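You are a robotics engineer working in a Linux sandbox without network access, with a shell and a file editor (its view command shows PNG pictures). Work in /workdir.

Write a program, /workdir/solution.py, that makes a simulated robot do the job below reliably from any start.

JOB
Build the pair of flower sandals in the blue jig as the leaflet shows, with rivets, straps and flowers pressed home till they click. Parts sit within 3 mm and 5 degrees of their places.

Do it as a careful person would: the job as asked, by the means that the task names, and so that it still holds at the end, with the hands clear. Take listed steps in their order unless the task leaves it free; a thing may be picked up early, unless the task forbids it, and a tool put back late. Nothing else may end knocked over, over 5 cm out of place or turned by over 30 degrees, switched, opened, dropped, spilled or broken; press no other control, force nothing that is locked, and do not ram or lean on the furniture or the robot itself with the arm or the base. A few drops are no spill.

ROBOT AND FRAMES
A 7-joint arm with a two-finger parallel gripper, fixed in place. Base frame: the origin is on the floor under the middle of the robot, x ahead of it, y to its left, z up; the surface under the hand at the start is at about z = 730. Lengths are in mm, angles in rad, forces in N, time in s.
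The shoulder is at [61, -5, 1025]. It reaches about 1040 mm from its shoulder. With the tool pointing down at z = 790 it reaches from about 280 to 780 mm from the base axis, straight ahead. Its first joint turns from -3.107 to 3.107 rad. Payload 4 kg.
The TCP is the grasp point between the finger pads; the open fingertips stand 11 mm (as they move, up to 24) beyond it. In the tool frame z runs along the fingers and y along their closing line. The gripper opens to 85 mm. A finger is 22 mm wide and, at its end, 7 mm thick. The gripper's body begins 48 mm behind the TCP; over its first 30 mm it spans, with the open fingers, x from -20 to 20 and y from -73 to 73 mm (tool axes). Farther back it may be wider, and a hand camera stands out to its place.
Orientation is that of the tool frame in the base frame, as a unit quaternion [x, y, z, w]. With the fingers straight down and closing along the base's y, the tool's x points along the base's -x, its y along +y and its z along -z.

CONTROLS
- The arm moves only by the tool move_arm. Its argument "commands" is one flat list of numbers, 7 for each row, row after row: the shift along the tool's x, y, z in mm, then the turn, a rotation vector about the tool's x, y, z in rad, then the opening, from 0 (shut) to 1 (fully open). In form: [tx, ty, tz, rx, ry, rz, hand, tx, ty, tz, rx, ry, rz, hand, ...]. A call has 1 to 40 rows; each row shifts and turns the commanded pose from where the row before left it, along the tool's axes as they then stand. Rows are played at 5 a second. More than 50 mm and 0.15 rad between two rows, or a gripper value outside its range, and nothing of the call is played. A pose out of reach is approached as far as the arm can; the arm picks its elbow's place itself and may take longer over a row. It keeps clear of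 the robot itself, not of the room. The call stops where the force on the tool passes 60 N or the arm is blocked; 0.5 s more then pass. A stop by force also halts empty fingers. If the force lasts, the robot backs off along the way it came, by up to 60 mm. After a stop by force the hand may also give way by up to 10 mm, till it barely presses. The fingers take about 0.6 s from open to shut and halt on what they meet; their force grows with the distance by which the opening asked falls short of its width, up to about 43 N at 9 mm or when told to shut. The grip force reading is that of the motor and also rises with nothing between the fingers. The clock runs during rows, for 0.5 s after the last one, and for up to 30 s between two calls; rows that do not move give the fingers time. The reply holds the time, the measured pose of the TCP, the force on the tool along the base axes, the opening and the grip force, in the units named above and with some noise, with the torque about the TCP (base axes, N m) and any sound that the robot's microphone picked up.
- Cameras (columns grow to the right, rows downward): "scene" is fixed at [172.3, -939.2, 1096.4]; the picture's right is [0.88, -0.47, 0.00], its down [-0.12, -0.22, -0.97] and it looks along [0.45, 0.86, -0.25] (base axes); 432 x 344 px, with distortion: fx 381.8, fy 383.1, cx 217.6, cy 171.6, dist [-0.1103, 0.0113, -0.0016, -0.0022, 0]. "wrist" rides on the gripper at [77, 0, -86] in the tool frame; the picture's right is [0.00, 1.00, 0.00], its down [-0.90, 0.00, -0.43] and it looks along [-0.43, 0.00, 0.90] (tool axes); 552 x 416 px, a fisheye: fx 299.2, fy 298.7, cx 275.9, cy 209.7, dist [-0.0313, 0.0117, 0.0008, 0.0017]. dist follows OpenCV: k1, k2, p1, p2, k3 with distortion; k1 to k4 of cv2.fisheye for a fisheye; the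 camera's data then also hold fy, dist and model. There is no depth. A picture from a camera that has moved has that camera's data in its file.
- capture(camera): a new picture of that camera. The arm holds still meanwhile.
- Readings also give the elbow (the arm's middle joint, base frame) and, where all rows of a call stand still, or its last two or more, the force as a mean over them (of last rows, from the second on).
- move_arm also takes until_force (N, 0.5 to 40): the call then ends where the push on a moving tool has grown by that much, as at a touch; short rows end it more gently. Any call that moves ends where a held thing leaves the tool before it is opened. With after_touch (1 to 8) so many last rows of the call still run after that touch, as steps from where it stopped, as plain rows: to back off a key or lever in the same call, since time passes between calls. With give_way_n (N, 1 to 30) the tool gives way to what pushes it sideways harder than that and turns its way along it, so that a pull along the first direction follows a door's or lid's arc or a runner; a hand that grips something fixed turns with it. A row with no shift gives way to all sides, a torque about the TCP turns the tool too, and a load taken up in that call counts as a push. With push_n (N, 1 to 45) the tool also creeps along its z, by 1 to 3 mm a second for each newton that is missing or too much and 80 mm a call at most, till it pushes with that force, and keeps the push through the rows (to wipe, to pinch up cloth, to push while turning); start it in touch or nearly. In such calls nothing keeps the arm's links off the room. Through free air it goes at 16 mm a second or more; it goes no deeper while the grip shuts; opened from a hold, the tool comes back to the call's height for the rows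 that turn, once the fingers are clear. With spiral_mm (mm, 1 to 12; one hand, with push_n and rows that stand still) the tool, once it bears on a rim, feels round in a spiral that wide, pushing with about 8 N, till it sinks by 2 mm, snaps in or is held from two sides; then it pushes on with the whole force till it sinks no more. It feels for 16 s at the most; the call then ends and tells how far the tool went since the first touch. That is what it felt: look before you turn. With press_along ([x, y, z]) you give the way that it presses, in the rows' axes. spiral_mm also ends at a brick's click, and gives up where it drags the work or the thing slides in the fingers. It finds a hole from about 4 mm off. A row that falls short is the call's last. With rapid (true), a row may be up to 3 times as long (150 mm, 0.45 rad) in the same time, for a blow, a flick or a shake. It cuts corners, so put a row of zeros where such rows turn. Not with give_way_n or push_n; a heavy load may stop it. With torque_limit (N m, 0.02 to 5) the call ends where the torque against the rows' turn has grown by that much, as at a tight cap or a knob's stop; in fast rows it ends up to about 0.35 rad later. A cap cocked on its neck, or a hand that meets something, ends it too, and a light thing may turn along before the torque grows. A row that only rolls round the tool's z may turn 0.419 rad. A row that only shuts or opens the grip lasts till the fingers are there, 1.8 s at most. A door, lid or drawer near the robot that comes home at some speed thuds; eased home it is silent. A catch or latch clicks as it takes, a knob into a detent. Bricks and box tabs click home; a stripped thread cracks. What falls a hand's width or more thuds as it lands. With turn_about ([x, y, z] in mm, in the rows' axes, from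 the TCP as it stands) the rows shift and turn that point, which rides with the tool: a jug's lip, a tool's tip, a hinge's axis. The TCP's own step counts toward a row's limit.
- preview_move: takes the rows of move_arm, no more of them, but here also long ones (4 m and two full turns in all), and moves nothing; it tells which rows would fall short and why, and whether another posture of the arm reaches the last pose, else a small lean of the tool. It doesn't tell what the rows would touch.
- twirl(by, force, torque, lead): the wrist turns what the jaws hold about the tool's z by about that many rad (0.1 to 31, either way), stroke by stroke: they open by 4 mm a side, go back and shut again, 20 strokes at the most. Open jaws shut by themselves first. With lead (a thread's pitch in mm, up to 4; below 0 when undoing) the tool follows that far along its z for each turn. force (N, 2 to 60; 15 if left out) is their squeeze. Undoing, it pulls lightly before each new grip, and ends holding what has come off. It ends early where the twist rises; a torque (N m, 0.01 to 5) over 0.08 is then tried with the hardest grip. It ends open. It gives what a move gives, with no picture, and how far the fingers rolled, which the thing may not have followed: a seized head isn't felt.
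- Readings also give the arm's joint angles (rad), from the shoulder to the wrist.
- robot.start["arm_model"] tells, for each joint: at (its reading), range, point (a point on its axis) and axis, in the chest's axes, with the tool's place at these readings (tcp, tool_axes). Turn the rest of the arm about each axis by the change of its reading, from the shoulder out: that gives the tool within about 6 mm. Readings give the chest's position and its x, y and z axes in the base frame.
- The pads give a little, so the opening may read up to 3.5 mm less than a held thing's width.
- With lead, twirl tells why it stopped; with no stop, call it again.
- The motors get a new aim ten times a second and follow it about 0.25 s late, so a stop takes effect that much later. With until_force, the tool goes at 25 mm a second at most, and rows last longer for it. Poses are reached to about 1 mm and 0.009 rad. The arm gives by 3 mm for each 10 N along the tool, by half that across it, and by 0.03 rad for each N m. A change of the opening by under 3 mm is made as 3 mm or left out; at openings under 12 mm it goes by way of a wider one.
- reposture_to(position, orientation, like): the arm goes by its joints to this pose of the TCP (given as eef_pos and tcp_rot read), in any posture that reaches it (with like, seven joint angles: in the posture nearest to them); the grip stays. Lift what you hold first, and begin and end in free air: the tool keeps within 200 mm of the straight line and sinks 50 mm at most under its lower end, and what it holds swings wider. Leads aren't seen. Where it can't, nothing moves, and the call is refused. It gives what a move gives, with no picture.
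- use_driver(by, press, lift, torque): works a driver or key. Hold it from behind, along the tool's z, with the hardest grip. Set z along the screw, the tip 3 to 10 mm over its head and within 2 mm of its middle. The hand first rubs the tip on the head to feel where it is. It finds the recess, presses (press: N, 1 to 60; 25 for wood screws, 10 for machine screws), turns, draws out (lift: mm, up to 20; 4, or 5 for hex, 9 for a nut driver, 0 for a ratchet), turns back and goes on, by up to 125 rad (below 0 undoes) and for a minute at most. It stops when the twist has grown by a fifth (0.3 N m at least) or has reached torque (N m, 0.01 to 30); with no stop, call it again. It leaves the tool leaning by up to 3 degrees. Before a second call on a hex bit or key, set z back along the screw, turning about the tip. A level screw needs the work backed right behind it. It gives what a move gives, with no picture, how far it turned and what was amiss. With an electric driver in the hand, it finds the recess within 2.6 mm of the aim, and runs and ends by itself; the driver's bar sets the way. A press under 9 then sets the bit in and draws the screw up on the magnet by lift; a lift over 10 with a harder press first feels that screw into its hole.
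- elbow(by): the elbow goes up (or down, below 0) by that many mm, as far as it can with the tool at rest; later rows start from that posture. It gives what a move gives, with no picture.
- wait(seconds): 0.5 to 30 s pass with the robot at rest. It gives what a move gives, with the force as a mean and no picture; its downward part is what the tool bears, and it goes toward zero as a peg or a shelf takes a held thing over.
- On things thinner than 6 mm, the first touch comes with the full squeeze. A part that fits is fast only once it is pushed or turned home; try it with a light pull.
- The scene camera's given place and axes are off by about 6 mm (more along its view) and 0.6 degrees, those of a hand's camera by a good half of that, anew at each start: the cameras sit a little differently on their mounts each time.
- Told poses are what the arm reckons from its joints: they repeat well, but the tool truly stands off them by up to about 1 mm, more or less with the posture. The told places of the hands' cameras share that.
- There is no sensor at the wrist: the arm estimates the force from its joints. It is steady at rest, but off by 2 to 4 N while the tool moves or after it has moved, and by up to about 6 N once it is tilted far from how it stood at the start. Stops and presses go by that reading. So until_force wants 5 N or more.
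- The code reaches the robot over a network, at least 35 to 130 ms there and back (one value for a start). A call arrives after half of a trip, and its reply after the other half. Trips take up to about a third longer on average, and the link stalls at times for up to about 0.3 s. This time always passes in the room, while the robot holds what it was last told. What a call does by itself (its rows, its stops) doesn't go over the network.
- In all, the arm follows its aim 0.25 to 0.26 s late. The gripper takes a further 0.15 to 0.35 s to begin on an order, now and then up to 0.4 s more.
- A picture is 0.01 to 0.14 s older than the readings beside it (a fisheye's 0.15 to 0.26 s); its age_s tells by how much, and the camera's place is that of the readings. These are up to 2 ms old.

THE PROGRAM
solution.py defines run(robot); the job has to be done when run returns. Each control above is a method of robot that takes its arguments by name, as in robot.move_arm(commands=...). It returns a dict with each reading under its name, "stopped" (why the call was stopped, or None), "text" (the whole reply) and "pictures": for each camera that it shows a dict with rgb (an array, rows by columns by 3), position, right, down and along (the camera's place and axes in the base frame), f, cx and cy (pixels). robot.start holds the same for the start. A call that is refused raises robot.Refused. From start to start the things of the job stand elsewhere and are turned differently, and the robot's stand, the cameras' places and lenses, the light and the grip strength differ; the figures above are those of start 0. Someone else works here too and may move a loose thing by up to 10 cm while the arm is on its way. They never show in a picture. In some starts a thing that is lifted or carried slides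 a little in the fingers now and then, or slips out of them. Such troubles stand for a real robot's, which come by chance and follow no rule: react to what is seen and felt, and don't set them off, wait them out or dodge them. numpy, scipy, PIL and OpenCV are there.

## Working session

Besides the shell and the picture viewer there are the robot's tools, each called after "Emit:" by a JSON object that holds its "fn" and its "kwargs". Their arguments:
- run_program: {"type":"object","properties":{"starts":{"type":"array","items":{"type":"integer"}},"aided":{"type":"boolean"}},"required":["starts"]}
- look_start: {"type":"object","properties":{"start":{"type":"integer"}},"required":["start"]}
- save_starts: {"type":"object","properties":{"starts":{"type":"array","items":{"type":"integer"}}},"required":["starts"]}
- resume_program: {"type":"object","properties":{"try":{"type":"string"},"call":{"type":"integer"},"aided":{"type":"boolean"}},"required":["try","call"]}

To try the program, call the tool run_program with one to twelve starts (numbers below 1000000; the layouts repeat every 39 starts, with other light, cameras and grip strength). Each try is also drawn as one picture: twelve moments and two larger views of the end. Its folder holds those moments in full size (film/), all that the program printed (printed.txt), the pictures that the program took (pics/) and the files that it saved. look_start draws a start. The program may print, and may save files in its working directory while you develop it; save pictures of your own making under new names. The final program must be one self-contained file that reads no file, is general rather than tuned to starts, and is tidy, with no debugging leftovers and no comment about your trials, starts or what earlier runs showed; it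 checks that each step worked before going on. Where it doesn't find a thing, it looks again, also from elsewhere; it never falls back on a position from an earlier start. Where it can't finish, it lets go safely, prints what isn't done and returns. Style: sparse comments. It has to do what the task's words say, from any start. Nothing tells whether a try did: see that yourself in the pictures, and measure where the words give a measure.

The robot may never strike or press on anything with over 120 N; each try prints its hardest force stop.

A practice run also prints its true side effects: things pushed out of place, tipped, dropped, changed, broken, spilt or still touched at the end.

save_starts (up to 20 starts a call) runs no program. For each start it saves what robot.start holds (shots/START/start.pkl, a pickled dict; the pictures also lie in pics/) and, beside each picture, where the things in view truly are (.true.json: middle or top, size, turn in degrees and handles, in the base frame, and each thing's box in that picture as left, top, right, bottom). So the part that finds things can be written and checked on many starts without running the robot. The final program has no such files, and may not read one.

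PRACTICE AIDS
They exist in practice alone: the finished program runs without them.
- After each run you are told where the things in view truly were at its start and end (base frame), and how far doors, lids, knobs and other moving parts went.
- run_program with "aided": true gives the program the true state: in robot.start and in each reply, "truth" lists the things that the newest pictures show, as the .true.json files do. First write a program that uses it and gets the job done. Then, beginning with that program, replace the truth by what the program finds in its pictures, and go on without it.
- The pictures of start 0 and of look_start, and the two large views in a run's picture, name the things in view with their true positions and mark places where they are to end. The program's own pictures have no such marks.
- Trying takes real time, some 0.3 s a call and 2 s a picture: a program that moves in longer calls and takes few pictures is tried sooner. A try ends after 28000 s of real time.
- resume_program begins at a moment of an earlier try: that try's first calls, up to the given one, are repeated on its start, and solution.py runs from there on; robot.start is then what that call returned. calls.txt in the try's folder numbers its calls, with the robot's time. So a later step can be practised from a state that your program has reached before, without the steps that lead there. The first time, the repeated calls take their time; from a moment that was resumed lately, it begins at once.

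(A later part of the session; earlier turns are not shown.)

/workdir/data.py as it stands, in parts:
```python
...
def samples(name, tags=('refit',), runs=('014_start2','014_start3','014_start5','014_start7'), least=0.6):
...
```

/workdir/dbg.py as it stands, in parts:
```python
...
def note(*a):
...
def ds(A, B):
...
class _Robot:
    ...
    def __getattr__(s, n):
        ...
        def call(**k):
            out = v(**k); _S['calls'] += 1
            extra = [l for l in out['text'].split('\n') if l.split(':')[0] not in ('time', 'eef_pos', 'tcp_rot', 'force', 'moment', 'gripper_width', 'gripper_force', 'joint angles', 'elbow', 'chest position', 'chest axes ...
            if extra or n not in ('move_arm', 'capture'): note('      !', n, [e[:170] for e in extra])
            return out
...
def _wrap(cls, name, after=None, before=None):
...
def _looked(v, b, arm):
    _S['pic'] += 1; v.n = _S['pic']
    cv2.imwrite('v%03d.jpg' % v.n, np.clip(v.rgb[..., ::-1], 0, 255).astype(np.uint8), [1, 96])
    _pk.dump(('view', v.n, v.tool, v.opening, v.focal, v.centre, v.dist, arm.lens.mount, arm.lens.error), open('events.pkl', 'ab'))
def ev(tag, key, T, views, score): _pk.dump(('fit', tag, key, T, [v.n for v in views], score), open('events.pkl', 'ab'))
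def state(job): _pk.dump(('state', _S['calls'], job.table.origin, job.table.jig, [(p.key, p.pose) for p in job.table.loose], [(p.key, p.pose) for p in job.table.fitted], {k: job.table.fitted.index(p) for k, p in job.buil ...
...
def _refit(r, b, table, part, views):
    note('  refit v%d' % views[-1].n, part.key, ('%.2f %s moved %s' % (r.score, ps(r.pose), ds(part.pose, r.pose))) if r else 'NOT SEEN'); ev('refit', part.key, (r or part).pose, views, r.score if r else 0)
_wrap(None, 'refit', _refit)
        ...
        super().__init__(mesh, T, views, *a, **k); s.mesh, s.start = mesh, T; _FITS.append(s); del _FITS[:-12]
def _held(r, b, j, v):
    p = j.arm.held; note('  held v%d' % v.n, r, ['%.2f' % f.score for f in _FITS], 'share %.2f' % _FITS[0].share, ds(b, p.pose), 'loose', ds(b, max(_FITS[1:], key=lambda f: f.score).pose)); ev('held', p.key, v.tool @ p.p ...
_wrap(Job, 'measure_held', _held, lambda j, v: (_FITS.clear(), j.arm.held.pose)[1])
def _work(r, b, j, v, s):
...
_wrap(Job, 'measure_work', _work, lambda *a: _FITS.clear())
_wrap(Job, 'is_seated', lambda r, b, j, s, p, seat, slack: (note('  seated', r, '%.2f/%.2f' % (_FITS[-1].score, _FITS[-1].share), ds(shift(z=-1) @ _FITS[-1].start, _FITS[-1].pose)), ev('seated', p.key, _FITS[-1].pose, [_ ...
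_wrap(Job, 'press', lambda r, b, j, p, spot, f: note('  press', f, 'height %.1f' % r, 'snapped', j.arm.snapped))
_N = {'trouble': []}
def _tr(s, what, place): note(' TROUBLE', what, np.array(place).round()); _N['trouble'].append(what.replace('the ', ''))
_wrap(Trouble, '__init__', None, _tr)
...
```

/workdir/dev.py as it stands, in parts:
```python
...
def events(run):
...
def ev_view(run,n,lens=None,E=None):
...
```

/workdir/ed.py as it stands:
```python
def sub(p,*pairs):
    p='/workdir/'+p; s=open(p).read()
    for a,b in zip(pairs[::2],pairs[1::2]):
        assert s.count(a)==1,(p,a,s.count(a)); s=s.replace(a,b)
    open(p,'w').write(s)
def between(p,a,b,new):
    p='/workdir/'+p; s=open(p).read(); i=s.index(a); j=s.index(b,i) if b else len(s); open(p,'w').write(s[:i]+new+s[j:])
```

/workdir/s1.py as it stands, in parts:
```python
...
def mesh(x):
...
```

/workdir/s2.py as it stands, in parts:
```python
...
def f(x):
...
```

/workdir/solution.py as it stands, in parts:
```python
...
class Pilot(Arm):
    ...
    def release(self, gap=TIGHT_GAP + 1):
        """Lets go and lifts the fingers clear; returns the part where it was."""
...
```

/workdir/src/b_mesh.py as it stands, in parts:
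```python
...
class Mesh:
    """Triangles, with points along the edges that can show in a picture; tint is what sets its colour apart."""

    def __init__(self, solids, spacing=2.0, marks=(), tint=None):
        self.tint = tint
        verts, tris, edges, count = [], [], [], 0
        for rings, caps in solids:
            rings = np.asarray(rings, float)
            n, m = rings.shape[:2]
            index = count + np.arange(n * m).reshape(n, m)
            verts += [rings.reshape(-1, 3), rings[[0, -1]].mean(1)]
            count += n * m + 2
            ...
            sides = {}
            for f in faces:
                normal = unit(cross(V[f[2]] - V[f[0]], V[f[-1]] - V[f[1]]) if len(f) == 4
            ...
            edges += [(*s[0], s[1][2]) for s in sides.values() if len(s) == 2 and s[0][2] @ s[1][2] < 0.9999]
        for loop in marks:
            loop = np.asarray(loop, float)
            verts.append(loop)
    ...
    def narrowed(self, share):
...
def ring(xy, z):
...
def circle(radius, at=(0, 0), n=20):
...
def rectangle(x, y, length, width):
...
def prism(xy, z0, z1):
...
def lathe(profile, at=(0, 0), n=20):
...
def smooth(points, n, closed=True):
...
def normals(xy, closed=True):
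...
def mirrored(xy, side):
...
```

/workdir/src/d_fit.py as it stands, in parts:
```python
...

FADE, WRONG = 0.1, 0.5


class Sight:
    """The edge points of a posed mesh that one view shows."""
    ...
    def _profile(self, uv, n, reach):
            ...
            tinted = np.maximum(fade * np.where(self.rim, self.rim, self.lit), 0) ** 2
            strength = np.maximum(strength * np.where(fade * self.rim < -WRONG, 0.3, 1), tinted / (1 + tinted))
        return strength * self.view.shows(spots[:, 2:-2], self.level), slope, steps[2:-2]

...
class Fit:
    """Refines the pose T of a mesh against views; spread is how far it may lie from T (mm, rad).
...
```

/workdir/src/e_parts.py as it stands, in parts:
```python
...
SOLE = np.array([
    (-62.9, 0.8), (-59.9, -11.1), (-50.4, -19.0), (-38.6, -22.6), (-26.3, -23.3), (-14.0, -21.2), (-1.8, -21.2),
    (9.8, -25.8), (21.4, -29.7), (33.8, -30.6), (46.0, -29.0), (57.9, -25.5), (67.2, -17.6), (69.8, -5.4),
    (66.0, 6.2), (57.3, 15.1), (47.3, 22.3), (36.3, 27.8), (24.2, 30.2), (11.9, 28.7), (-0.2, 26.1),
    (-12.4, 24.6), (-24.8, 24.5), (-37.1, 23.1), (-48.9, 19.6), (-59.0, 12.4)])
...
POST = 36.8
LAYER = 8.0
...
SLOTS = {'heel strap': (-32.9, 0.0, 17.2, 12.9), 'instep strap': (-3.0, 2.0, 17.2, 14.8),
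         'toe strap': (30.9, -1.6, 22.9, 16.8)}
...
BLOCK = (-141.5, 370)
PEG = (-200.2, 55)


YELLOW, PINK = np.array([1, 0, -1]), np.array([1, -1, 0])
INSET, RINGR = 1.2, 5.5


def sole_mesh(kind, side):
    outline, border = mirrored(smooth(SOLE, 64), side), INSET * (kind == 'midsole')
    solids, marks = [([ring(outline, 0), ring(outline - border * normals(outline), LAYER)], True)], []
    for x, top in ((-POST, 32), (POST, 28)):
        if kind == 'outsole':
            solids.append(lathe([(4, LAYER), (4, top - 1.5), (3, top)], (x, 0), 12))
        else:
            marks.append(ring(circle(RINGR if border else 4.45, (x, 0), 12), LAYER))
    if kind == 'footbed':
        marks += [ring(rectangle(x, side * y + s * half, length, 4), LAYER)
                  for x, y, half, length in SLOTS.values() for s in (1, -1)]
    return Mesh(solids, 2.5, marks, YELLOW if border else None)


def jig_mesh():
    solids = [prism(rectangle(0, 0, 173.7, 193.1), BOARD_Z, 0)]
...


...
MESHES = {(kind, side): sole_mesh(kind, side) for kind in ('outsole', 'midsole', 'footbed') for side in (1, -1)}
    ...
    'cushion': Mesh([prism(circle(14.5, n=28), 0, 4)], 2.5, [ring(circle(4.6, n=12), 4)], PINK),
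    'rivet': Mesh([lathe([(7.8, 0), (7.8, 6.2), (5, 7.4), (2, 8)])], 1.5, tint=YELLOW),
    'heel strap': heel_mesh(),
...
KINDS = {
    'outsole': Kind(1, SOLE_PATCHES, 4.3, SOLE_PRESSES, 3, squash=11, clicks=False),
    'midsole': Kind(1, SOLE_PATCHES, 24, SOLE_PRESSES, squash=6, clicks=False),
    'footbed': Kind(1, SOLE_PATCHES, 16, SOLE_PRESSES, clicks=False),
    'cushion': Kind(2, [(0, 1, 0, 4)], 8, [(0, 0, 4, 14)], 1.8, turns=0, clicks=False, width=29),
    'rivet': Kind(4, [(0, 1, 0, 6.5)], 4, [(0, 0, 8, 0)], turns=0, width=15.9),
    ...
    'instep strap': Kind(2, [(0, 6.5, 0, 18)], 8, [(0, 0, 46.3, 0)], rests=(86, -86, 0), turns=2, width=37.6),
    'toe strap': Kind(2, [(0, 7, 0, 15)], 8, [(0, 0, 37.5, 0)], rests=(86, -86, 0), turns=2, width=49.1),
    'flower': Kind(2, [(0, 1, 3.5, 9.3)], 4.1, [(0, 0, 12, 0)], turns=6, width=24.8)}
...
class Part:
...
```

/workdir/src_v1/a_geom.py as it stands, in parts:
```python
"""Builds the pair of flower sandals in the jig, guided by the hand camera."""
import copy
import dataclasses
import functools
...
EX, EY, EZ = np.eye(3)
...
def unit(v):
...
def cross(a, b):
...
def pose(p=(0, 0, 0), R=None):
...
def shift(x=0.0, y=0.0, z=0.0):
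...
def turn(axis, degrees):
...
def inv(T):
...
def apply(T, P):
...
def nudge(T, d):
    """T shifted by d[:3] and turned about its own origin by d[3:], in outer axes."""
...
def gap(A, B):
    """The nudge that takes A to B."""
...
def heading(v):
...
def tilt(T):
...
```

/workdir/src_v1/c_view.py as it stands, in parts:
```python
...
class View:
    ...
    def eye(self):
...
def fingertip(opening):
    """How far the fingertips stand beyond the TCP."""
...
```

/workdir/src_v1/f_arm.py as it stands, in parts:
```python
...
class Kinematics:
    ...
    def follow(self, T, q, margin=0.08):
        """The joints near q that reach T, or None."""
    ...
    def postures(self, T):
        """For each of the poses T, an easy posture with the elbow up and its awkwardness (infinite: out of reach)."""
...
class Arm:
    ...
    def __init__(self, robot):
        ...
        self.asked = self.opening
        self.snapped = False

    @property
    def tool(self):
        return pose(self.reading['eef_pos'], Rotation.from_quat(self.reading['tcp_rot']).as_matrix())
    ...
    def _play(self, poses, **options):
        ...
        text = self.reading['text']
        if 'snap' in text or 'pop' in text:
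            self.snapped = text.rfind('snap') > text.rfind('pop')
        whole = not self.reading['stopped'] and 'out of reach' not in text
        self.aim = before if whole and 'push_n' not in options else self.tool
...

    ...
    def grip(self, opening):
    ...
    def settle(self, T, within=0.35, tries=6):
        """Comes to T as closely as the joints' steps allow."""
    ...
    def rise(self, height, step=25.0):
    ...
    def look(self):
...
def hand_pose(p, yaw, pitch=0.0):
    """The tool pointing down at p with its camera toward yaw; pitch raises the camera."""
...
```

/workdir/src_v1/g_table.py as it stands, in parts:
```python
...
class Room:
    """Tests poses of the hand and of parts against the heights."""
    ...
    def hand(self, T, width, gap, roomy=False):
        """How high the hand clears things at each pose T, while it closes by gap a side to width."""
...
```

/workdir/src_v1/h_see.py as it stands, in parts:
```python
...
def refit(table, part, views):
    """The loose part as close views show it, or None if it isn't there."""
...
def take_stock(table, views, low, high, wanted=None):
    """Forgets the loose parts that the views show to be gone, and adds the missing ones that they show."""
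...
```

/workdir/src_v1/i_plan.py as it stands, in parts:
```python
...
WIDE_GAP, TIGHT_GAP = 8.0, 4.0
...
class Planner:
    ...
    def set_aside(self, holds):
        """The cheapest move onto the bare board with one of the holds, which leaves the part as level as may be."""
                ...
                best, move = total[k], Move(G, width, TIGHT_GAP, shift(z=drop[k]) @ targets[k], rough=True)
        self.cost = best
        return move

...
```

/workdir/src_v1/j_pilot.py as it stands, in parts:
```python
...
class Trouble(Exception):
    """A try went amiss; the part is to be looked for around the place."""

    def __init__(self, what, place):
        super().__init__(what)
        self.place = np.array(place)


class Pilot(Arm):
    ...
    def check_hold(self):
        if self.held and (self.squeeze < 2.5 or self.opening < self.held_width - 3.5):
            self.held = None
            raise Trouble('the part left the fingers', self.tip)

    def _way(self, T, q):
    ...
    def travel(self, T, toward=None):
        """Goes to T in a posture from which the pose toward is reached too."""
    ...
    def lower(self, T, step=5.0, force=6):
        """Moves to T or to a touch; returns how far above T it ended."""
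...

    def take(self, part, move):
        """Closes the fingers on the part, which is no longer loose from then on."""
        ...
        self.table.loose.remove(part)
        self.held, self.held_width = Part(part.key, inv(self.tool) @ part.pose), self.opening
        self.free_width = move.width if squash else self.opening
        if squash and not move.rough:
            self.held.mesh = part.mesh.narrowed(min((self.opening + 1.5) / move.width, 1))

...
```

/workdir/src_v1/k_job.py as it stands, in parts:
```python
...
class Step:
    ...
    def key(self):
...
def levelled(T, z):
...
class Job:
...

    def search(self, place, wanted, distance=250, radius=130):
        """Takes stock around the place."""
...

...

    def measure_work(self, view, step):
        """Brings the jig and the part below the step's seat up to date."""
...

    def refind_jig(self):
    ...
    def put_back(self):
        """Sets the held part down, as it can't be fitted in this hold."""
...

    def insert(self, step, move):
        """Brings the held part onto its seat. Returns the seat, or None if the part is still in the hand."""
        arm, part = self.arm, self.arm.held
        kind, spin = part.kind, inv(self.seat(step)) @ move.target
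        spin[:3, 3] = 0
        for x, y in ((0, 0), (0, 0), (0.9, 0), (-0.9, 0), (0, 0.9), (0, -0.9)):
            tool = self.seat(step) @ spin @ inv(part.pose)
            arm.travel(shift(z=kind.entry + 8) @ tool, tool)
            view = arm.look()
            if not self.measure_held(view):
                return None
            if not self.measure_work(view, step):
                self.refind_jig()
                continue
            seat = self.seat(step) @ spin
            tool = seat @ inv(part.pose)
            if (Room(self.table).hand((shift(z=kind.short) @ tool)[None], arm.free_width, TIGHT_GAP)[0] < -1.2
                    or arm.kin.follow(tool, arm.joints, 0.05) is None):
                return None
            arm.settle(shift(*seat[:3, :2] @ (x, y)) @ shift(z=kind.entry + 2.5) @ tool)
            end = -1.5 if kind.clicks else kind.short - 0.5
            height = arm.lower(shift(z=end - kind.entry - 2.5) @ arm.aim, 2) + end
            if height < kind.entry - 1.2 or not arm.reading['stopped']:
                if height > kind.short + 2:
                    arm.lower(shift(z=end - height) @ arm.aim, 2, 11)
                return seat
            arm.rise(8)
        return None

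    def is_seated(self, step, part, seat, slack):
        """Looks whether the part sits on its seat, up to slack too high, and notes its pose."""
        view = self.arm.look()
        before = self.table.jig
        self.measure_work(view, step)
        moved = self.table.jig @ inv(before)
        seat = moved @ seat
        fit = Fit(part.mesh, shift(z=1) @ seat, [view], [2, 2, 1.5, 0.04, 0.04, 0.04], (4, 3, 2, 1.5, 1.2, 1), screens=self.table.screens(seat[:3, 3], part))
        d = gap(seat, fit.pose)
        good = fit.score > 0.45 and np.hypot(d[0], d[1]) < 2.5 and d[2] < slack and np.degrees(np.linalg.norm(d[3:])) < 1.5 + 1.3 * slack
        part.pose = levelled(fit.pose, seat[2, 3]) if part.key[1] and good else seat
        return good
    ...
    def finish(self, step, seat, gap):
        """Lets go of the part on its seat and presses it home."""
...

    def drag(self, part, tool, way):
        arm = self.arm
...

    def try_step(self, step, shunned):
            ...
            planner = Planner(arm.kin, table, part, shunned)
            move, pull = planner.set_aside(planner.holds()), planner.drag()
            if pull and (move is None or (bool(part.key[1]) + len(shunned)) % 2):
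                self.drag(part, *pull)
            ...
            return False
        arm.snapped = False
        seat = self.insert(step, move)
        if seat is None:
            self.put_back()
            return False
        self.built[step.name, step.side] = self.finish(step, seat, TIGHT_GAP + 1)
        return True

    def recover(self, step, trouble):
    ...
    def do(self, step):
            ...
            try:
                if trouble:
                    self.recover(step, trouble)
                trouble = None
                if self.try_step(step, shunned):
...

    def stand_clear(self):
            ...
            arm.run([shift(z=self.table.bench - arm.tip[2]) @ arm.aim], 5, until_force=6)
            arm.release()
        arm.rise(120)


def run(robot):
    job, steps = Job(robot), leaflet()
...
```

View /tmp/m.png

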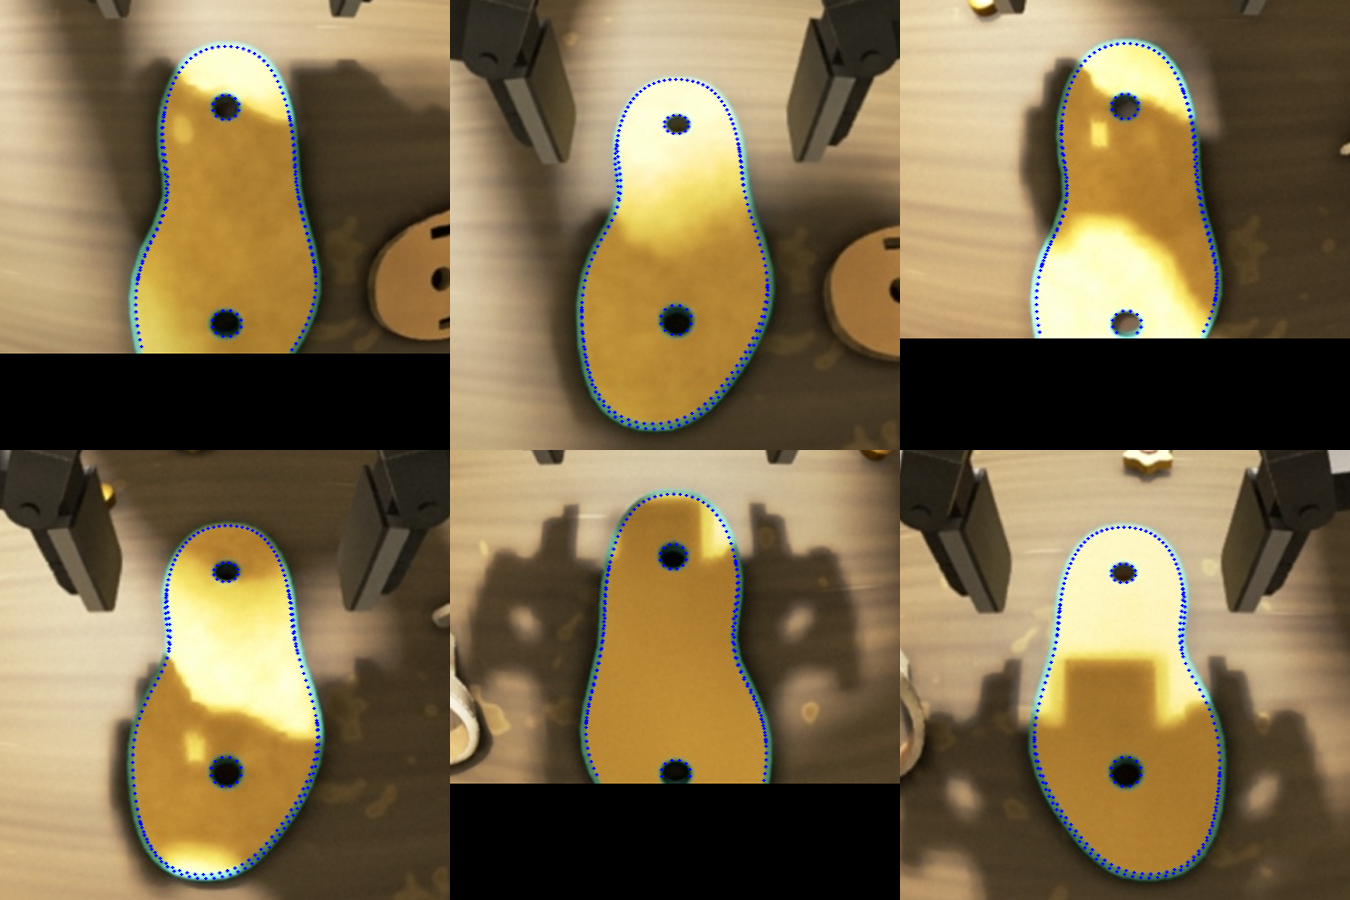

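```bash
cd /workdir && python3 - <<'EOF'
from ed import *
sub('src/b_mesh.py','''marks=(), tint=None):''','''marks=(), tint=None, only_marks=False):''',
'''        for loop in marks:
''','''        edges = [] if only_marks else edges
        for loop in marks:
''')
between('src/e_parts.py','def sole_mesh','def jig_mesh','''def sole_mesh(kind, side):
    outline, posts = mirrored(smooth(SOLE, 64), side), ((-POST, 32), (POST, 28))
    body = [prism(outline, 0, LAYER)]
    if kind == 'outsole':
        return Mesh(body + [lathe([(4, LAYER), (4, top - 1.5), (3, top)], (x, 0), 12) for x, top in posts], 2.5)
    if kind == 'midsole':
        face = [(outline - INSET * normals(outline))[::-1]] + [circle(RINGR, (x, 0), 16) for x, _ in posts]
        return Mesh(body, 2.0, [ring(loop, LAYER) for loop in face], YELLOW, only_marks=True)
    holes = [circle(4.45, (x, 0), 12) for x, _ in posts]
    holes += [rectangle(x, side * y + s * half, length, 4) for x, y, half, length in SLOTS.values() for s in (1, -1)]
    return Mesh(body, 2.5, [ring(loop, LAYER) for loop in holes])


''')
EOF
python3 s2.py; cat > s3.py <<'EOF'
from data import *
import data
G=data.sole_mesh.__globals__
# in-hand soles: free scale, see which pose results
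import re
def held_events(run):
    E=events(run); out=[]; last=None
    for e in E:
        if e[0]=='fit' and e[1]=='refit': last=e
        if e[0]=='fit' and e[1]=='held': out.append((e,last))
    return E,out
ims=[]
for run in ('014_start2','014_start3','014_start5','014_start7'):
    E,H=held_events(run)
    for e,last in H:
        if not e[2][1]: continue
        v=ev_view(run,e[4][0],None,E); T=inv(v.tool)@e[3]
        if abs(T[0,3]-12)>5 : continue
        T0=shift(12,T[1,3],fingertip(49)+0.9)@turn(EX,180)
        res=[]
        for sc in (1,.95,.9,.85,.8,.75):
            m=MESHES[e[2]].narrowed(sc)
            F=max((Fit(m,nudge(T0,np.r_[0,0,0,0,ry,rz]),[v],[3,1,3,.04,.1,.08],(5,4,3,2,1.5,1.2,1,1),riding=True) for ry in (0,-.06) for rz in (-.05,.05)),key=lambda f:f.score)
            res.append((F.score,sc,F))
        s,sc,F=max(res,key=lambda r:r[0]); d=gap(T0,F.pose)
        print(run,e[4],e[2],'open %.1f'%v.opening,' '.join('%.2f'%r[0] for r in res),sc,d[:3].round(1),np.degrees(d[3:]).round(1))
EOF
python3 s3.py
```

```text
9
start 0.6764
0 [1.8 4.6] 0.7926
1 [1.8  4.75] 0.7931
2 [1.88 4.68] 0.7953
[581.43 274.87 739.08] [581.55 274.9  738.77] 0.793473114409547
[681.8  325.37 739.02] [681.78 325.33 738.46] 0.8644336456472443
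[ 681.79 -214.21  738.85] [ 681.81 -214.22  738.7 ] 0.8715217458336413
014_start2 [17] ('outsole', 1) open 38.0 0.48 0.48 0.48 0.56 0.73 0.72 0.8 [-1.4 -0.   4.7] [ 0.1 -2.1  3.6]
014_start2 [23] ('outsole', -1) open 37.6 0.44 0.44 0.50 0.56 0.73 0.73 0.8 [0.9 0.  5.4] [-0.  -1.7 -3.7]
014_start2 [29] ('midsole', 1) open 41.6 0.42 0.66 0.70 0.79 0.68 0.60 0.85 [-1.9 -1.   2.4] [ 2.9 -0.4  2.6]
014_start2 [58] ('midsole', 1) open 47.6 0.43 0.39 0.34 0.31 0.30 0.29 1 [-1.9 -0.1 -1.4] [-3.4  5.  -0.4]
014_start3 [17] ('outsole', 1) open 37.1 0.46 0.44 0.47 0.55 0.67 0.68 0.75 [ 1.7 -0.3  1.3] [0.3 1.7 3.3]
014_start3 [21] ('outsole', -1) open 37.8 0.52 0.46 0.43 0.52 0.66 0.74 0.75 [-0.6  0.3  3.4] [-1.   0.6 -2.8]
014_start3 [27] ('midsole', 1) open 42.9 0.41 0.62 0.70 0.77 0.64 0.53 0.85 [-2.1 -0.6  3.6] [ 0.9 -1.   2.3]
014_start3 [41] ('midsole', -1) open 41.9 0.46 0.71 0.74 0.77 0.63 0.50 0.85 [0.6 0.5 2. ] [-1.3  0.1 -3.1]
014_start3 [45] ('footbed', 1) open 48.0 0.75 0.60 0.46 0.33 0.24 0.21 1 [2.4 0.  3.5] [-0.6 -2.6  2.6]
014_start5 [17] ('outsole', 1) open 34.8 0.44 0.48 0.48 0.48 0.64 0.73 0.75 [ 1.5 -0.   3.8] [-0.2 -0.9  2.2]
014_start5 [21] ('outsole', -1) open 36.0 0.53 0.50 0.41 0.50 0.52 0.74 0.75 [-0.8  0.1  6.7] [ 0.1 -1.1 -2.1]
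014_start5 [25] ('midsole', 1) open 43.2 0.49 0.57 0.80 0.79 0.61 0.53 0.9 [-1.3  0.3  4.1] [ 1.  -0.9  2.8]
014_start5 [29] ('midsole', -1) open 41.3 0.48 0.57 0.70 0.79 0.70 0.58 0.85 [1.4 0.6 4.7] [ 2.9 -0.6 -1.8]
014_start5 [37] ('footbed', -1) open 48.7 0.75 0.61 0.50 0.32 0.27 0.24 1 [0.8 0.  1. ] [-0.6 -0.1 -1.5]
014_start7 [21] ('outsole', -1) open 34.9 0.50 0.43 0.39 0.46 0.61 0.66 0.75 [0.2 0.  6.5] [ 0.5 -1.4  0.9]
014_start7 [36] ('midsole', -1) open 42.5 0.49 0.60 0.66 0.84 0.68 0.59 0.85 [-2.1  1.4  3.5] [-0.6  0.8 -1.4]
```

```bash
cd /workdir && python3 - <<'EOF'
from ed import *
sub('src/e_parts.py','''YELLOW, PINK = np.array([1, 0, -1]), np.array([1, -1, 0])
INSET, RINGR = 1.2, 5.5


def sole_mesh''','''YELLOW, PINK = np.array([1, 0, -1]), np.array([1, -1, 0])


def sole_mesh''','outline - INSET *','outline - 1.85 *','circle(RINGR,','circle(4.75,',
'''Mesh([lathe([(7.8, 0), (7.8, 6.2), (5, 7.4), (2, 8)])], 1.5, tint=YELLOW)''','''Mesh([lathe([(4.2, 5), (4.2, 0), (7.7, 0), (7.7, 6.2), (5, 7.4), (2, 8)])], 1.5, tint=YELLOW)''',
'''[(0, 0, 37.5, 0)], rests''','''[(0, 0, 33.3, 12.5)], rests''')
s=open('src/e_parts.py').read().replace('''PEG = (-200.2, 55)


YELLOW''','''PEG = (-200.2, 55)
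YELLOW''')
s+='''
    def misfit(self, seat):
        """How far it is from the seat: sideways and upward in mm, tilted and turned in degrees."""
        T, turns = inv(seat) @ self.pose, self.kind.turns
        turned = ((heading(T[:3, 0]) * turns + 180) % 360 - 180) / max(turns, 1)
        return np.hypot(T[0, 3], T[1, 3]), T[2, 3], tilt(T), abs(turned)
'''
open('src/e_parts.py','w').write(s)
EOF
cat > s4.py <<'EOF'
from data import *
import data
G=data.sole_mesh.__globals__
names=sys.argv[1:]
for fade,wrong in ((9,9),(0.15,.5),(0.1,.5),(0.1,1),(0.07,.7)):
  G.update(FADE=fade,WRONG=wrong)
  for name in names:
    S=samples(name,least=0.7); H=samples(name,('held',),least=0.3); m=MESHES[name,0]
    a=[Fit(m,T,V,[1,1,.5,.002,.002,.01],(1.5,1.2,1)).score for _,_,_,T,V in S]
    b=[];c=[]
    for run,_,_,T,V in H:
        v=V[0]; T0=inv(v.tool)@T
        if name=='rivet': T0=shift(z=25)@turn(EX,180)
        fs=[Fit(m,shift(x)@T0,[v],[0.7,0.7,.3,.002,.002,.01],(2,1.5,1.2,1),riding=True) for x in (0,-1.5,1.5)]; F=max(fs,key=lambda f:f.score)
        sl=[Fit(m,nudge(F.pose,np.r_[x,0,z,0,ry,0]),[v],[4,1,4,.03,.2,.06],(6,4,3,2,1.5,1.2,1,1),riding=True).score for x,z,ry in ((0,0,0),(0,5,0),(5,0,0),(-5,0,0),(0,0,.2),(0,0,-.2))]
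        off=[Fit(m,nudge(F.pose,np.r_[x,0,z,0,0,0]),[v],[.4,.6,.25,.015,.015,.04],(3,2,1.5,1.2,1,1),riding=True).score for x,z in ((0,-3),(0,-5),(3,0),(-3,0))]
        b.append((F.score,max(sl)-F.score,F.score-max(off),F.score-np.mean(off)))
    b=np.array(b); print(fade,wrong,name,'board %.2f'%np.mean(a),'held',b.mean(0),'min',b.min(0),'max',b.max(0))
EOF
python3 s4.py rivet cushion 'toe strap'
```

```text
9 9 rivet board 0.75 held [0.48 0.07 0.08 0.12] min [ 0.41  0.01 -0.06  0.06] max [0.56 0.18 0.17 0.21]
9 9 cushion board 0.79 held [0.55 0.02 0.16 0.28] min [0.54 0.01 0.11 0.27] max [0.56 0.02 0.26 0.29]
9 9 toe strap board nan held [ 0.59 -0.    0.13  0.2 ] min [ 0.45 -0.01  0.06  0.12] max [0.75 0.   0.18 0.26]
0.15 0.5 rivet board 0.70 held [0.67 0.06 0.11 0.22] min [ 0.51  0.01 -0.01  0.1 ] max [0.77 0.15 0.3  0.33]
0.15 0.5 cushion board 0.71 held [0.56 0.02 0.16 0.27] min [0.56 0.02 0.13 0.26] max [0.56 0.04 0.2  0.29]
0.15 0.5 toe strap board nan held [ 0.58 -0.01  0.14  0.21] min [ 0.48 -0.05  0.1   0.15] max [0.75 0.   0.2  0.27]
0.1 0.5 rivet board 0.70 held [0.71 0.06 0.08 0.22] min [ 0.55  0.01 -0.01  0.11] max [0.81 0.14 0.32 0.37]
0.1 0.5 cushion board 0.71 held [0.6  0.03 0.17 0.3 ] min [0.59 0.02 0.14 0.29] max [0.61 0.04 0.21 0.32]
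0.1 0.5 toe strap board nan held [ 0.59 -0.01  0.13  0.21] min [ 0.5  -0.04  0.1   0.14] max [0.76 0.   0.16 0.28]
0.1 1 rivet board 0.73 held [0.71 0.06 0.1  0.22] min [ 0.54  0.   -0.01  0.12] max [0.8  0.17 0.29 0.33]
0.1 1 cushion board 0.74 held [0.6  0.03 0.16 0.28] min [0.59 0.02 0.13 0.25] max [0.61 0.04 0.19 0.3 ]
0.1 1 toe strap board nan held [ 0.61 -0.01  0.13  0.2 ] min [ 0.51 -0.04  0.1   0.14] max [0.76 0.   0.17 0.26]
0.07 0.7 rivet board 0.71 held [0.73 0.06 0.09 0.23] min [ 0.55  0.01 -0.01  0.11] max [0.83 0.16 0.33 0.39]
0.07 0.7 cushion board 0.71 held [0.64 0.03 0.18 0.31] min [0.63 0.03 0.15 0.3 ] max [0.65 0.04 0.22 0.33]
0.07 0.7 toe strap board nan held [ 0.61 -0.02  0.12  0.2 ] min [ 0.52 -0.05  0.09  0.14] max [0.78 0.   0.14 0.29]
numpy/_core/fromnumeric.py:3860: RuntimeWarning: Mean of empty slice.
  return _methods._mean(a, axis=axis, dtype=dtype,
numpy/_core/_methods.py:144: RuntimeWarning: invalid value encountered in scalar divide
  ret = ret.dtype.type(ret / rcount)
```

```bash
cd /workdir && python3 - <<'EOF'
from ed import *
sub('src/d_fit.py','''FADE, WRONG = 0.1, 0.5


''','',' / FADE\n',' / 0.1\n','< -WRONG,','< -1,')
sub('src/f_arm.py','''        self.snapped = False

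    @property
    def tool''','''        self.snaps, self.slipped = 0, False

    @property
    def tool''','''        if 'snap' in text or 'pop' in text:
            self.snapped = text.rfind('snap') > text.rfind('pop')
''','''        heard = ' '.join(line for line in text.splitlines() if line.startswith('heard'))
        self.snaps += heard.count('snap') - heard.count('pop')
        self.slipped |= 'left the tool' in text
''')
sub('src/j_pilot.py','''    """A try went amiss; the part is to be looked for around the place."""

    def __init__(self, what, place):
        super().__init__(what)
        self.place = np.array(place)
''','''    """A try went amiss; the part is to be looked for around the place, first of all where it was last known."""

    def __init__(self, what, place, part=None):
        super().__init__(what)
        self.place, self.part = np.array(place), part
''','''        if self.held and (self.squeeze < 2.5 or self.opening < self.held_width - 3.5):
            self.held = None
            raise Trouble('the part left the fingers', self.tip)
''','''        if self.held and (self.slipped or self.squeeze < 4 or self.opening < self.held_width - 2.5):
            self.grip(max(min(self.asked, self.opening) - 3.2, 0))
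            self.held_width, self.slipped = self.opening, False
            if self.squeeze < 6 or self.opening < 1.5:
                part, self.held = Part(self.held.key, self.tool @ self.held.pose), None
                raise Trouble('the part left the fingers', part.centre)
''','''    def take(self, part, move):''','''    def push(self, limit, idle):
        """Pushes down from a touch, undoing the arm's sideways drift, till a snap is heard or the force is at the limit."""
        inward, snaps = unit((self.kin.shoulder - self.tip)[:2]), self.snaps
        for _ in range(14):
            force = self.force - idle
            if force[2] > limit - 2.5 or self.snaps > snaps:
                break
            depth = min(0.7 * (limit - force[2]), 5.5)
            if not self._play([shift(*0.3 * force[:2] + 0.18 * depth * inward, -depth) @ self.aim] * 2):
                break

    def take(self, part, move):''','''        self.held, self.held_width = Part(part.key, inv(self.tool) @ part.pose), self.opening
''','''        self.held, self.held_width, self.slipped = Part(part.key, inv(self.tool) @ part.pose), self.opening, False
''','(self.opening + 1.5) / move.width','(self.opening + 0.8) / move.width')
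between('src/k_job.py','    def search(','    def measure_work','''    def search(self, place, wanted, distance=250, radius=130, likely=None):
        """Takes stock around the place; the likely part is tried first."""
        arm, table = self.arm, self.table
        arm.asked = arm.OPEN
        place = np.r_[place[:2], table.board + 8]
        side = cross(EZ, unit(place - arm.kin.shoulder)) * radius * 0.4
        views = [arm.view(place + offset, distance, 0, pitch) for offset, pitch in ((side, 5), (0, 32), (-side, 5))]
        seen = refit(table, likely, views) if likely else None
        if seen and seen.score > 0.6:
            table.loose.insert(0, seen)
        take_stock(table, views, place[:2] - radius, place[:2] + radius, wanted)
        return views

    def renew(self, part, views):
        """Brings the part's pose up to date from close views."""
        seen = refit(self.table, part, views)
        if seen is None:
            self.table.loose.remove(part)
            self.table.mistakes.append(part)
            raise Trouble('the part is not where it was', part.centre)
        part.pose = seen.pose

    def measure_held(self, view):
        """Brings the held part's pose up to date. Soles swivel in the grip, and anything may slide; False if unclear."""
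        part = self.arm.held
        P = apply(part.pose, part.mesh.surface)
        pinched = P[np.argsort(np.maximum(np.abs(P[:, 0]) - 11, P[:, 2] - fingertip(view.opening)))[:200]].mean(0)
        lever = np.eye(6)
        lever[:3, 3:] = np.cross(part.pose[:3, 3] - pinched, np.eye(3))

        def best_fit(starts, spread, sigmas):
            return max((Fit(part.mesh, nudge(part.pose, lever @ (x, 0, z, 0, ry, rz)), [view], lever * np.square(spread) @ lever.T,
                            sigmas, riding=True) for x, z, ry, rz in starts), key=lambda fit: fit.score)

        fine, coarse = (3, 2, 1.5, 1.2, 1, 1), (6, 4, 3, 2, 1.5, 1.2, 1, 1)
        if part.key[1]:
            fit = best_fit(itertools.product([0], [0], (0, -0.06), (-0.04, 0.04)), [2, 0.7, 0.1, 0.02, 0.08, 0.07], coarse)
        else:
            fit = best_fit([(0, 0, 0, 0)], [0.4, 0.6, 0.25, 0.015, 0.015, 0.04], fine)
        if part.mesh.radius > 20 and fit.score < 0.72:
            slides = [(0, 0, 0, 0), (0, 4, 0, 0), (0, -4, 0, 0), (5, 0, 0, 0), (-5, 0, 0, 0), (0, 0, 0.2, 0), (0, 0, -0.2, 0)]
            slid = best_fit(slides, [4, 1, 4, 0.03, 0.2, 0.06], coarse)
            fit = slid if slid.score > fit.score + 0.09 else fit
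        if fit.score > 0.4:
            part.pose = fit.pose
        return fit.score > 0.45 or not part.key[1]

''')
between('src/k_job.py','    def insert(','    def drag(','''    def insert(self, step, move):
        """Brings the held part onto its seat, and tells whether it went in."""
        arm, part = self.arm, self.arm.held
        kind, spin = part.kind, inv(self.seat(step)) @ move.target
        spin[:3, 3] = 0
        for x, y in ((0, 0), (0, 0), (1, 0), (-1, 0), (0, 1), (0, -1)):
            tool = self.seat(step) @ spin @ inv(part.pose)
            arm.travel(shift(z=kind.entry + 8) @ tool, tool)
            view = arm.look()
            if not self.measure_held(view):
                return False
            if not self.measure_work(view, step):
                self.refind_jig()
                continue
            seat = self.seat(step) @ spin
            tool = seat @ inv(part.pose)
            if (Room(self.table).hand((shift(z=kind.short) @ tool)[None], arm.free_width, TIGHT_GAP)[0] < -1.2
                    or arm.kin.follow(tool, arm.joints, 0.05) is None):
                return False
            arm.settle(shift(*seat[:3, :2] @ (x, y), 0)[:, :] @ shift(z=kind.entry + 2.5) @ tool if False else
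                       shift(*seat[:2, :2] @ (x, y), kind.entry + 2.5) @ tool)
            end = -4 if kind.clicks else kind.short - 0.5
            height = arm.lower(shift(z=end - kind.entry - 2.5) @ arm.aim, 2) + end
            if kind.short + 2 < height < kind.entry / 2 + 1:
                height = arm.lower(shift(z=min(end, -4) - height) @ arm.aim, 2, 11) + min(end, -4)
            if height < (kind.entry - 1.2 if kind.clicks else max(kind.entry / 2, kind.short + 2.5)):
                return True
            arm.rise(8)
        return False

    def inspect(self, step, part):
        """Looks at the part on its seat and notes its pose; returns its misfit, or None if it isn't made out."""
        view = self.arm.look()
        self.measure_work(view, step)
        screens = self.table.screens(part.centre, part)
        fit = max((Fit(part.mesh, shift(z=z) @ part.pose, [view], [2, 2, 1.5, 0.04, 0.04, 0.04], (4, 3, 2, 1.5, 1.2, 1), screens=screens)
                   for z in ((0, 5, -5) if part.key[1] else (0,))), key=lambda fit: fit.score)
        if fit.score < 0.5:
            return None
        part.pose = fit.pose
        return part.misfit(self.seat(step))

    def press(self, part, seat, spot, force):
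        """Presses on the part with the fingertips, if they meet it where they should; tells whether they did."""
        arm = self.arm
        *point, opening = spot
        p = apply(seat, point)
        high = np.clip(part.pose[2, 3] - seat[2, 3], 0, 25)
        arm.asked = opening
        yaws = heading(seat[:3, 0]) + np.arange(0, 360, 180 if opening else 30)
        ways = np.array(list(itertools.product(yaws, (0, 5, -5, 10, -10, 16, -16))))
        tools = np.array([hand_pose(p, *way) @ shift(z=-fingertip(opening)) for way in ways])
        cost = (arm.kin.postures(shift(z=-25) @ tools)[1] + arm.kin.postures(shift(z=20) @ tools)[1] + np.abs(ways[:, 1]) / 4
                + (1 - tools[:, :3, 0] @ arm.tool[:3, 0]) * 2 + 99 * (Room(self.table, part).hand(tools, opening, 0) < 1.5))
        tool = tools[cost.argmin()]
        arm.grip(opening)
        arm.travel(shift(z=high + 9) @ tool, tool)
        arm.settle(shift(z=high + 6) @ tool, 0.6, 2)
        idle = arm.force
        height = arm.lower(shift(z=-high - 13) @ arm.aim, 2.5) - 7
        met = -2.5 < height < 4 or not part.kind.clicks
        if met:
            arm.push(force, idle)
        arm.run([shift(z=high + 25) @ tool], 15)
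        return met

    def press_home(self, step, part):
        """Checks the part that lies on its seat and presses it home as needed; raises Trouble if it doesn't get there."""
        arm, kind, snaps = self.arm, part.kind, self.snaps
        self.table.fitted.append(part)
        for force, spot in zip(*((46, 54, 54), itertools.cycle(kind.presses)) if kind.clicks else ((12, 20, 25, 0), kind.presses * 4)):
            misfit = self.inspect(step, part)
            aside, high, tilted, turned = misfit or (0, 0, 0, 0)
            if aside > 3.2 or tilted > 9 or turned > 4.5 or not (misfit or kind.clicks):
                break
            seat = self.seat(step) @ turn(EZ, 0)
            if not (kind.clicks and arm.snaps > snaps or not kind.clicks and high < 1.6 and tilted < 3.5):
                if not force or not self.press(part, seat, spot, force):
                    break
                if not (kind.clicks and arm.snaps > snaps):
                    arm.grip(50)
                    continue
            part.pose = levelled(part.pose, seat[2, 3]) if part.key[1] else seat
            self.built[step.name, step.side] = part
            return
        self.table.fitted.remove(part)
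        raise Trouble('the part did not go home', part.centre, part)

''')
EOF
grep -n "def try_step" src/k_job.py
```

```text
313:    def try_step(self, step, shunned):
```

```bash
cd /workdir && python3 - <<'EOF'
from ed import *
between('src/k_job.py','    def insert(','    def drag(','''    def insert(self, step, move):
        """Brings the held part onto its seat, and tells whether it went in."""
        arm, part = self.arm, self.arm.held
        kind, spin = part.kind, inv(self.seat(step)) @ move.target
        spin[:3, 3] = 0
        for x, y in ((0, 0), (0, 0), (1, 0), (-1, 0), (0, 1), (0, -1)):
            tool = self.seat(step) @ spin @ inv(part.pose)
            arm.travel(shift(z=kind.entry + 8) @ tool, tool)
            view = arm.look()
            if not self.measure_held(view):
                return False
            if not self.measure_work(view, step):
                self.refind_jig()
                continue
            seat = self.seat(step) @ spin
            tool = seat @ inv(part.pose)
            if (Room(self.table).hand((shift(z=kind.short) @ tool)[None], arm.free_width, TIGHT_GAP)[0] < -1.2
                    or arm.kin.follow(tool, arm.joints, 0.05) is None):
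                return False
            arm.settle(shift(*seat[:2, :2] @ (x, y), kind.entry + 2.5) @ tool)
            end = -4 if kind.clicks else kind.short - 0.5
            height = arm.lower(shift(z=end - kind.entry - 2.5) @ arm.aim, 2) + end
            if kind.short + 2 < height < 0.7 * kind.entry:
                height = arm.lower(shift(z=-4 - height) @ arm.aim, 2, 11) - 4
            if height < (kind.entry + kind.short) / 2 + 0.3:
                return True
            arm.rise(8)
        return False

    def inspect(self, step, part):
        """Looks at the part over its seat and notes its pose. False if it isn't made out."""
        view = self.arm.look()
        self.measure_work(view, step)
        screens = self.table.screens(part.centre, part)
        fit = max((Fit(part.mesh, shift(z=z) @ part.pose, [view], [2, 2, 1.5, 0.04, 0.04, 0.04], (4, 3, 2, 1.5, 1.2, 1), screens=screens)
                   for z in ((-2, 3) if part.key[1] else (0,))), key=lambda fit: fit.score)
        if fit.score > 0.5:
            part.pose = fit.pose
        return fit.score > 0.5

    def press(self, part, seat, spot, force):
        """Presses on the part with the fingertips; returns how far above its seat they left it."""
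        arm = self.arm
        *point, opening = spot
        high = max(part.misfit(seat)[1], 0)
        arm.asked = opening
        yaws = heading(seat[:3, 0]) + np.arange(0, 360, 180 if opening > 20 else 30)
        ways = np.array(list(itertools.product(yaws, (0, 5, -5, 10, -10, 16, -16))))
        tools = np.array([hand_pose(apply(seat, point), *way) @ shift(z=-fingertip(opening)) for way in ways])
        cost = (arm.kin.postures(shift(z=-25) @ tools)[1] + arm.kin.postures(shift(z=20) @ tools)[1] + np.abs(ways[:, 1]) / 4
                + (1 - tools[:, :3, 0] @ arm.tool[:3, 0]) * 2 + 99 * (Room(self.table, part).hand(tools, opening, 0) < 1.5))
        tool = tools[cost.argmin()]
        arm.grip(opening)
        arm.travel(shift(z=high + 9) @ tool, tool)
        arm.settle(shift(z=high + 6) @ tool, 0.6, 2)
        idle = arm.force
        if -2.5 < arm.lower(shift(z=-high - 13) @ arm.aim, 2.5) - 7 < high + 3.5:
            arm.push(force, idle)
        height = arm.tool[2, 3] - tool[2, 3]
        arm.run([shift(z=high + 25) @ tool], 15)
        return height

    def press_home(self, step, part):
        """Checks the part that was let go over its seat, and presses it home as needed."""
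        arm, clicks = self.arm, part.kind.clicks
        self.table.fitted.append(part)
        home = False
        for force, spot in zip((47, 52, 54) if clicks else (12, 18, 24, 24), itertools.cycle(part.kind.presses)):
            seen = self.inspect(step, part)
            seat = self.seat(step)
            if not (part.is_over(seat) if seen else clicks):
                break
            _, high, tilted, _ = part.misfit(seat)
            home = arm.snaps > 0 if clicks else high < 1.6 and tilted < 3.5
            if not home:
                height = self.press(part, seat, spot, force)
                home = clicks and abs(height) < (2.5 if arm.snaps > 0 else 1.0 * (force > 53))
            if home:
                break
            arm.grip(50)
        if not home:
            self.table.fitted.remove(part)
            raise Trouble('the part did not go home', part.centre, part)
        part.pose = levelled(part.pose, seat[2, 3]) if part.key[1] else seat
        self.built[step.name, step.side] = part

''')
sub('src/k_job.py','''        arm.snapped = False
        seat = self.insert(step, move)
        if seat is None:
            self.put_back()
            return False
        self.built[step.name, step.side] = self.finish(step, seat, TIGHT_GAP + 1)
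        return True
''','''        arm.snaps = 0
        if not self.insert(step, move):
            self.put_back()
            return False
        self.press_home(step, arm.release())
        return True
''','''        arm = self.arm
        if arm.held:
            return self.put_back()
        arm.grip(min(arm.opening + 8, arm.OPEN))
        arm.rise(40)
        self.search(trouble.place, step.key)
''','''        """Finds the part again. True if it turns out to be fitted."""
        arm, table = self.arm, self.table
        if arm.held:
            self.put_back()
            return False
        arm.grip(min(arm.opening + 8, arm.OPEN))
        arm.rise(40)
        self.search(trouble.place, step.key, likely=trouble.part)
        for part in table.loose:
            if part.key == step.key and part.is_over(self.seat(step)) and not (trouble.part and trouble.part.inspected):
                part.inspected = True
                table.loose.remove(part)
                self.press_home(step, part)
                return True
        return False
''','''                if trouble:
                    self.recover(step, trouble)
''','''                if trouble and self.recover(step, trouble):
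                    return
''','''            move, pull = planner.set_aside(planner.holds()), planner.drag()
''','''            move = planner.set_aside(planner.holds())
            pull = planner.drag() if apply(part.pose, part.mesh.V)[:, 2].min() < table.board + 6 else None
''','''            arm.release()
        arm.rise(120)
''','''            arm.release()
        arm.rise(60)
        with contextlib.suppress(Trouble):
            arm.travel(hand_pose(self.table.origin + (-140, 0, 190), 0))
''')
sub('src/a_geom.py','import copy\n','import contextlib\nimport copy\n')
sub('src/i_plan.py','        self.cost = best\n','','''else None



    def holds''','''else None

    def holds''')
s=open('src/e_parts.py').read()+'''
    def is_over(self, seat):
        aside, high, tilted, turned = self.misfit(seat)
        return aside < 3.2 and -4 < high < self.kind.entry + 2 and tilted < 9 and turned < 4.5
'''
open('src/e_parts.py','w').write(s)
# debug wrappers
s=open('dbg.py').read()
i=s.index("_wrap(Job, 'is_seated'"); j=s.index("_N = {'trouble'")
s=s[:i]+'''def _insp(r, b, j, s, p):
    f = max(_FITS[-2:] if p.key[1] else _FITS[-1:], key=lambda f: f.score)
    note('  seated', r, '%.2f/%.2f' % (f.score, f.share), np.array(p.misfit(j.seat(s))), _truth(p.key, p.pose)); ev('seated', p.key, f.pose, [_S['v']], f.score)
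_wrap(Job, 'inspect', _insp)
_wrap(Job, 'press', lambda r, b, j, p, seat, spot, f: note('  press', f, 'height %.1f' % r, 'snaps', j.arm.snaps))
_wrap(Pilot, 'push', lambda r, b, a, f, idle: note('  pushed', a.force - idle))
'''+s[j:]
s=s.replace("def _tr(s, what, place):","def _tr(s, what, place, part=None):")
s=s.replace("            out = v(**k); _S['calls'] += 1\n","            out = v(**k); _S['calls'] += 1\n            if n == 'capture': _S['truth'] = out.get('truth')\n")
s=s.replace("'mean force', 'taken')","'mean force', 'taken', 'truth')")
s=s.replace("def ev(tag,",'''def _truth(key, T):
    """true minus believed, for the nearest thing of that name"""
    name = {'rivet': 'sole rivet', 'cushion': 'heel cushion', 'flower': 'flower button'}.get(key[0]) or {1: 'left ', -1: 'right ', 0: ''}[key[1]] + key[0]
    c = apply(T, MESHES[key].centre); near = [t for t in _S.get('truth') or [] if t['name'] == name and np.linalg.norm(t['centre'] - c) < 40]
    if not near: return ''
    t = min(near, key=lambda t: np.linalg.norm(t['centre'] - c)); n = KINDS[key[0]].turns
    return 'TRUE %s yaw %.0f tilt %d/%.0f' % (t['centre'] - c, (((t['yaw'] + 90 - heading(T[:3, 0])) * n + 180) % 360 - 180) / max(n, 1), t['tilt'], tilt(T))
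def ev(tag,''')
s=s.replace("    _pk.dump(('view', v.n,","    _pk.dump(('truth', v.n, _S.get('truth')), open('events.pkl', 'ab'))\n    _pk.dump(('view', v.n,")
i=s.index("def _held("); j=s.index("_wrap(Job, 'measure_held'")
s=s[:i]+'''def _held(r, b, j, v):
    p = j.arm.held; note('  held v%d' % v.n, r, ' '.join('%.2f' % f.score for f in _FITS), ds(b, p.pose), _truth(p.key, v.tool @ p.pose)); ev('held', p.key, v.tool @ p.pose, [v], max(f.score for f in _FITS)); ev('prior', p.key, b, [], v.n)
'''+s[j:]
s=s.replace("ds(part.pose, r.pose))) if r else 'NOT SEEN')","ds(part.pose, r.pose))) if r else 'NOT SEEN', _truth(part.key, (r or part).pose))")
open('dbg.py','w').write(s)
EOF
python3 build.py dbg.py lim.py && python3 -m pyflakes solution.py 2>/dev/null | head; cat t8.py; grep -n "snapped" src/*.py dbg.py
```

```text
from dev import *
import collections
for s in map(int,sys.argv[1:]):
    L,V,truth,J=load_cal(s); t=time.time(); c=J[:3,3]; tb=Table(J)
    take_stock(tb,V[5:],c[:2]-2000,c[:2]+2000); out=[]
    for k in MESHES:
        if tb.missing(k): out.append(f'thorough {k}'); take_stock(tb,V[5:],c[:2]-2000,c[:2]+2000,k)
    F=tb.loose
    for p in F:
        tr=[t for t in truth if np.linalg.norm(p.centre[:2]-t['centre'][:2])<8]
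        if p.score<.62: out.append(f'weak {p.key} {p.score:.2f} {(p.centre-c).round()} {tilt(p.pose):.0f}')
        if tr and (tr[0]['name']!=tname(p.key) or abs(tilt(p.pose)-tr[0]['tilt'])>5): out.append(f'WRONG {p.key} {tilt(p.pose):.0f} {tr[0]["name"]} {tr[0]["tilt"]}')
    out+=[f'MISSING {k}' for k in MESHES if tb.missing(k)]
    print(s,'%.1fs'%(time.time()-t),out,flush=True); pickle.dump([(p.key,p.pose,p.score,p.evidence) for p in F],open(f'/tmp/f{s}.pkl','wb'))
```

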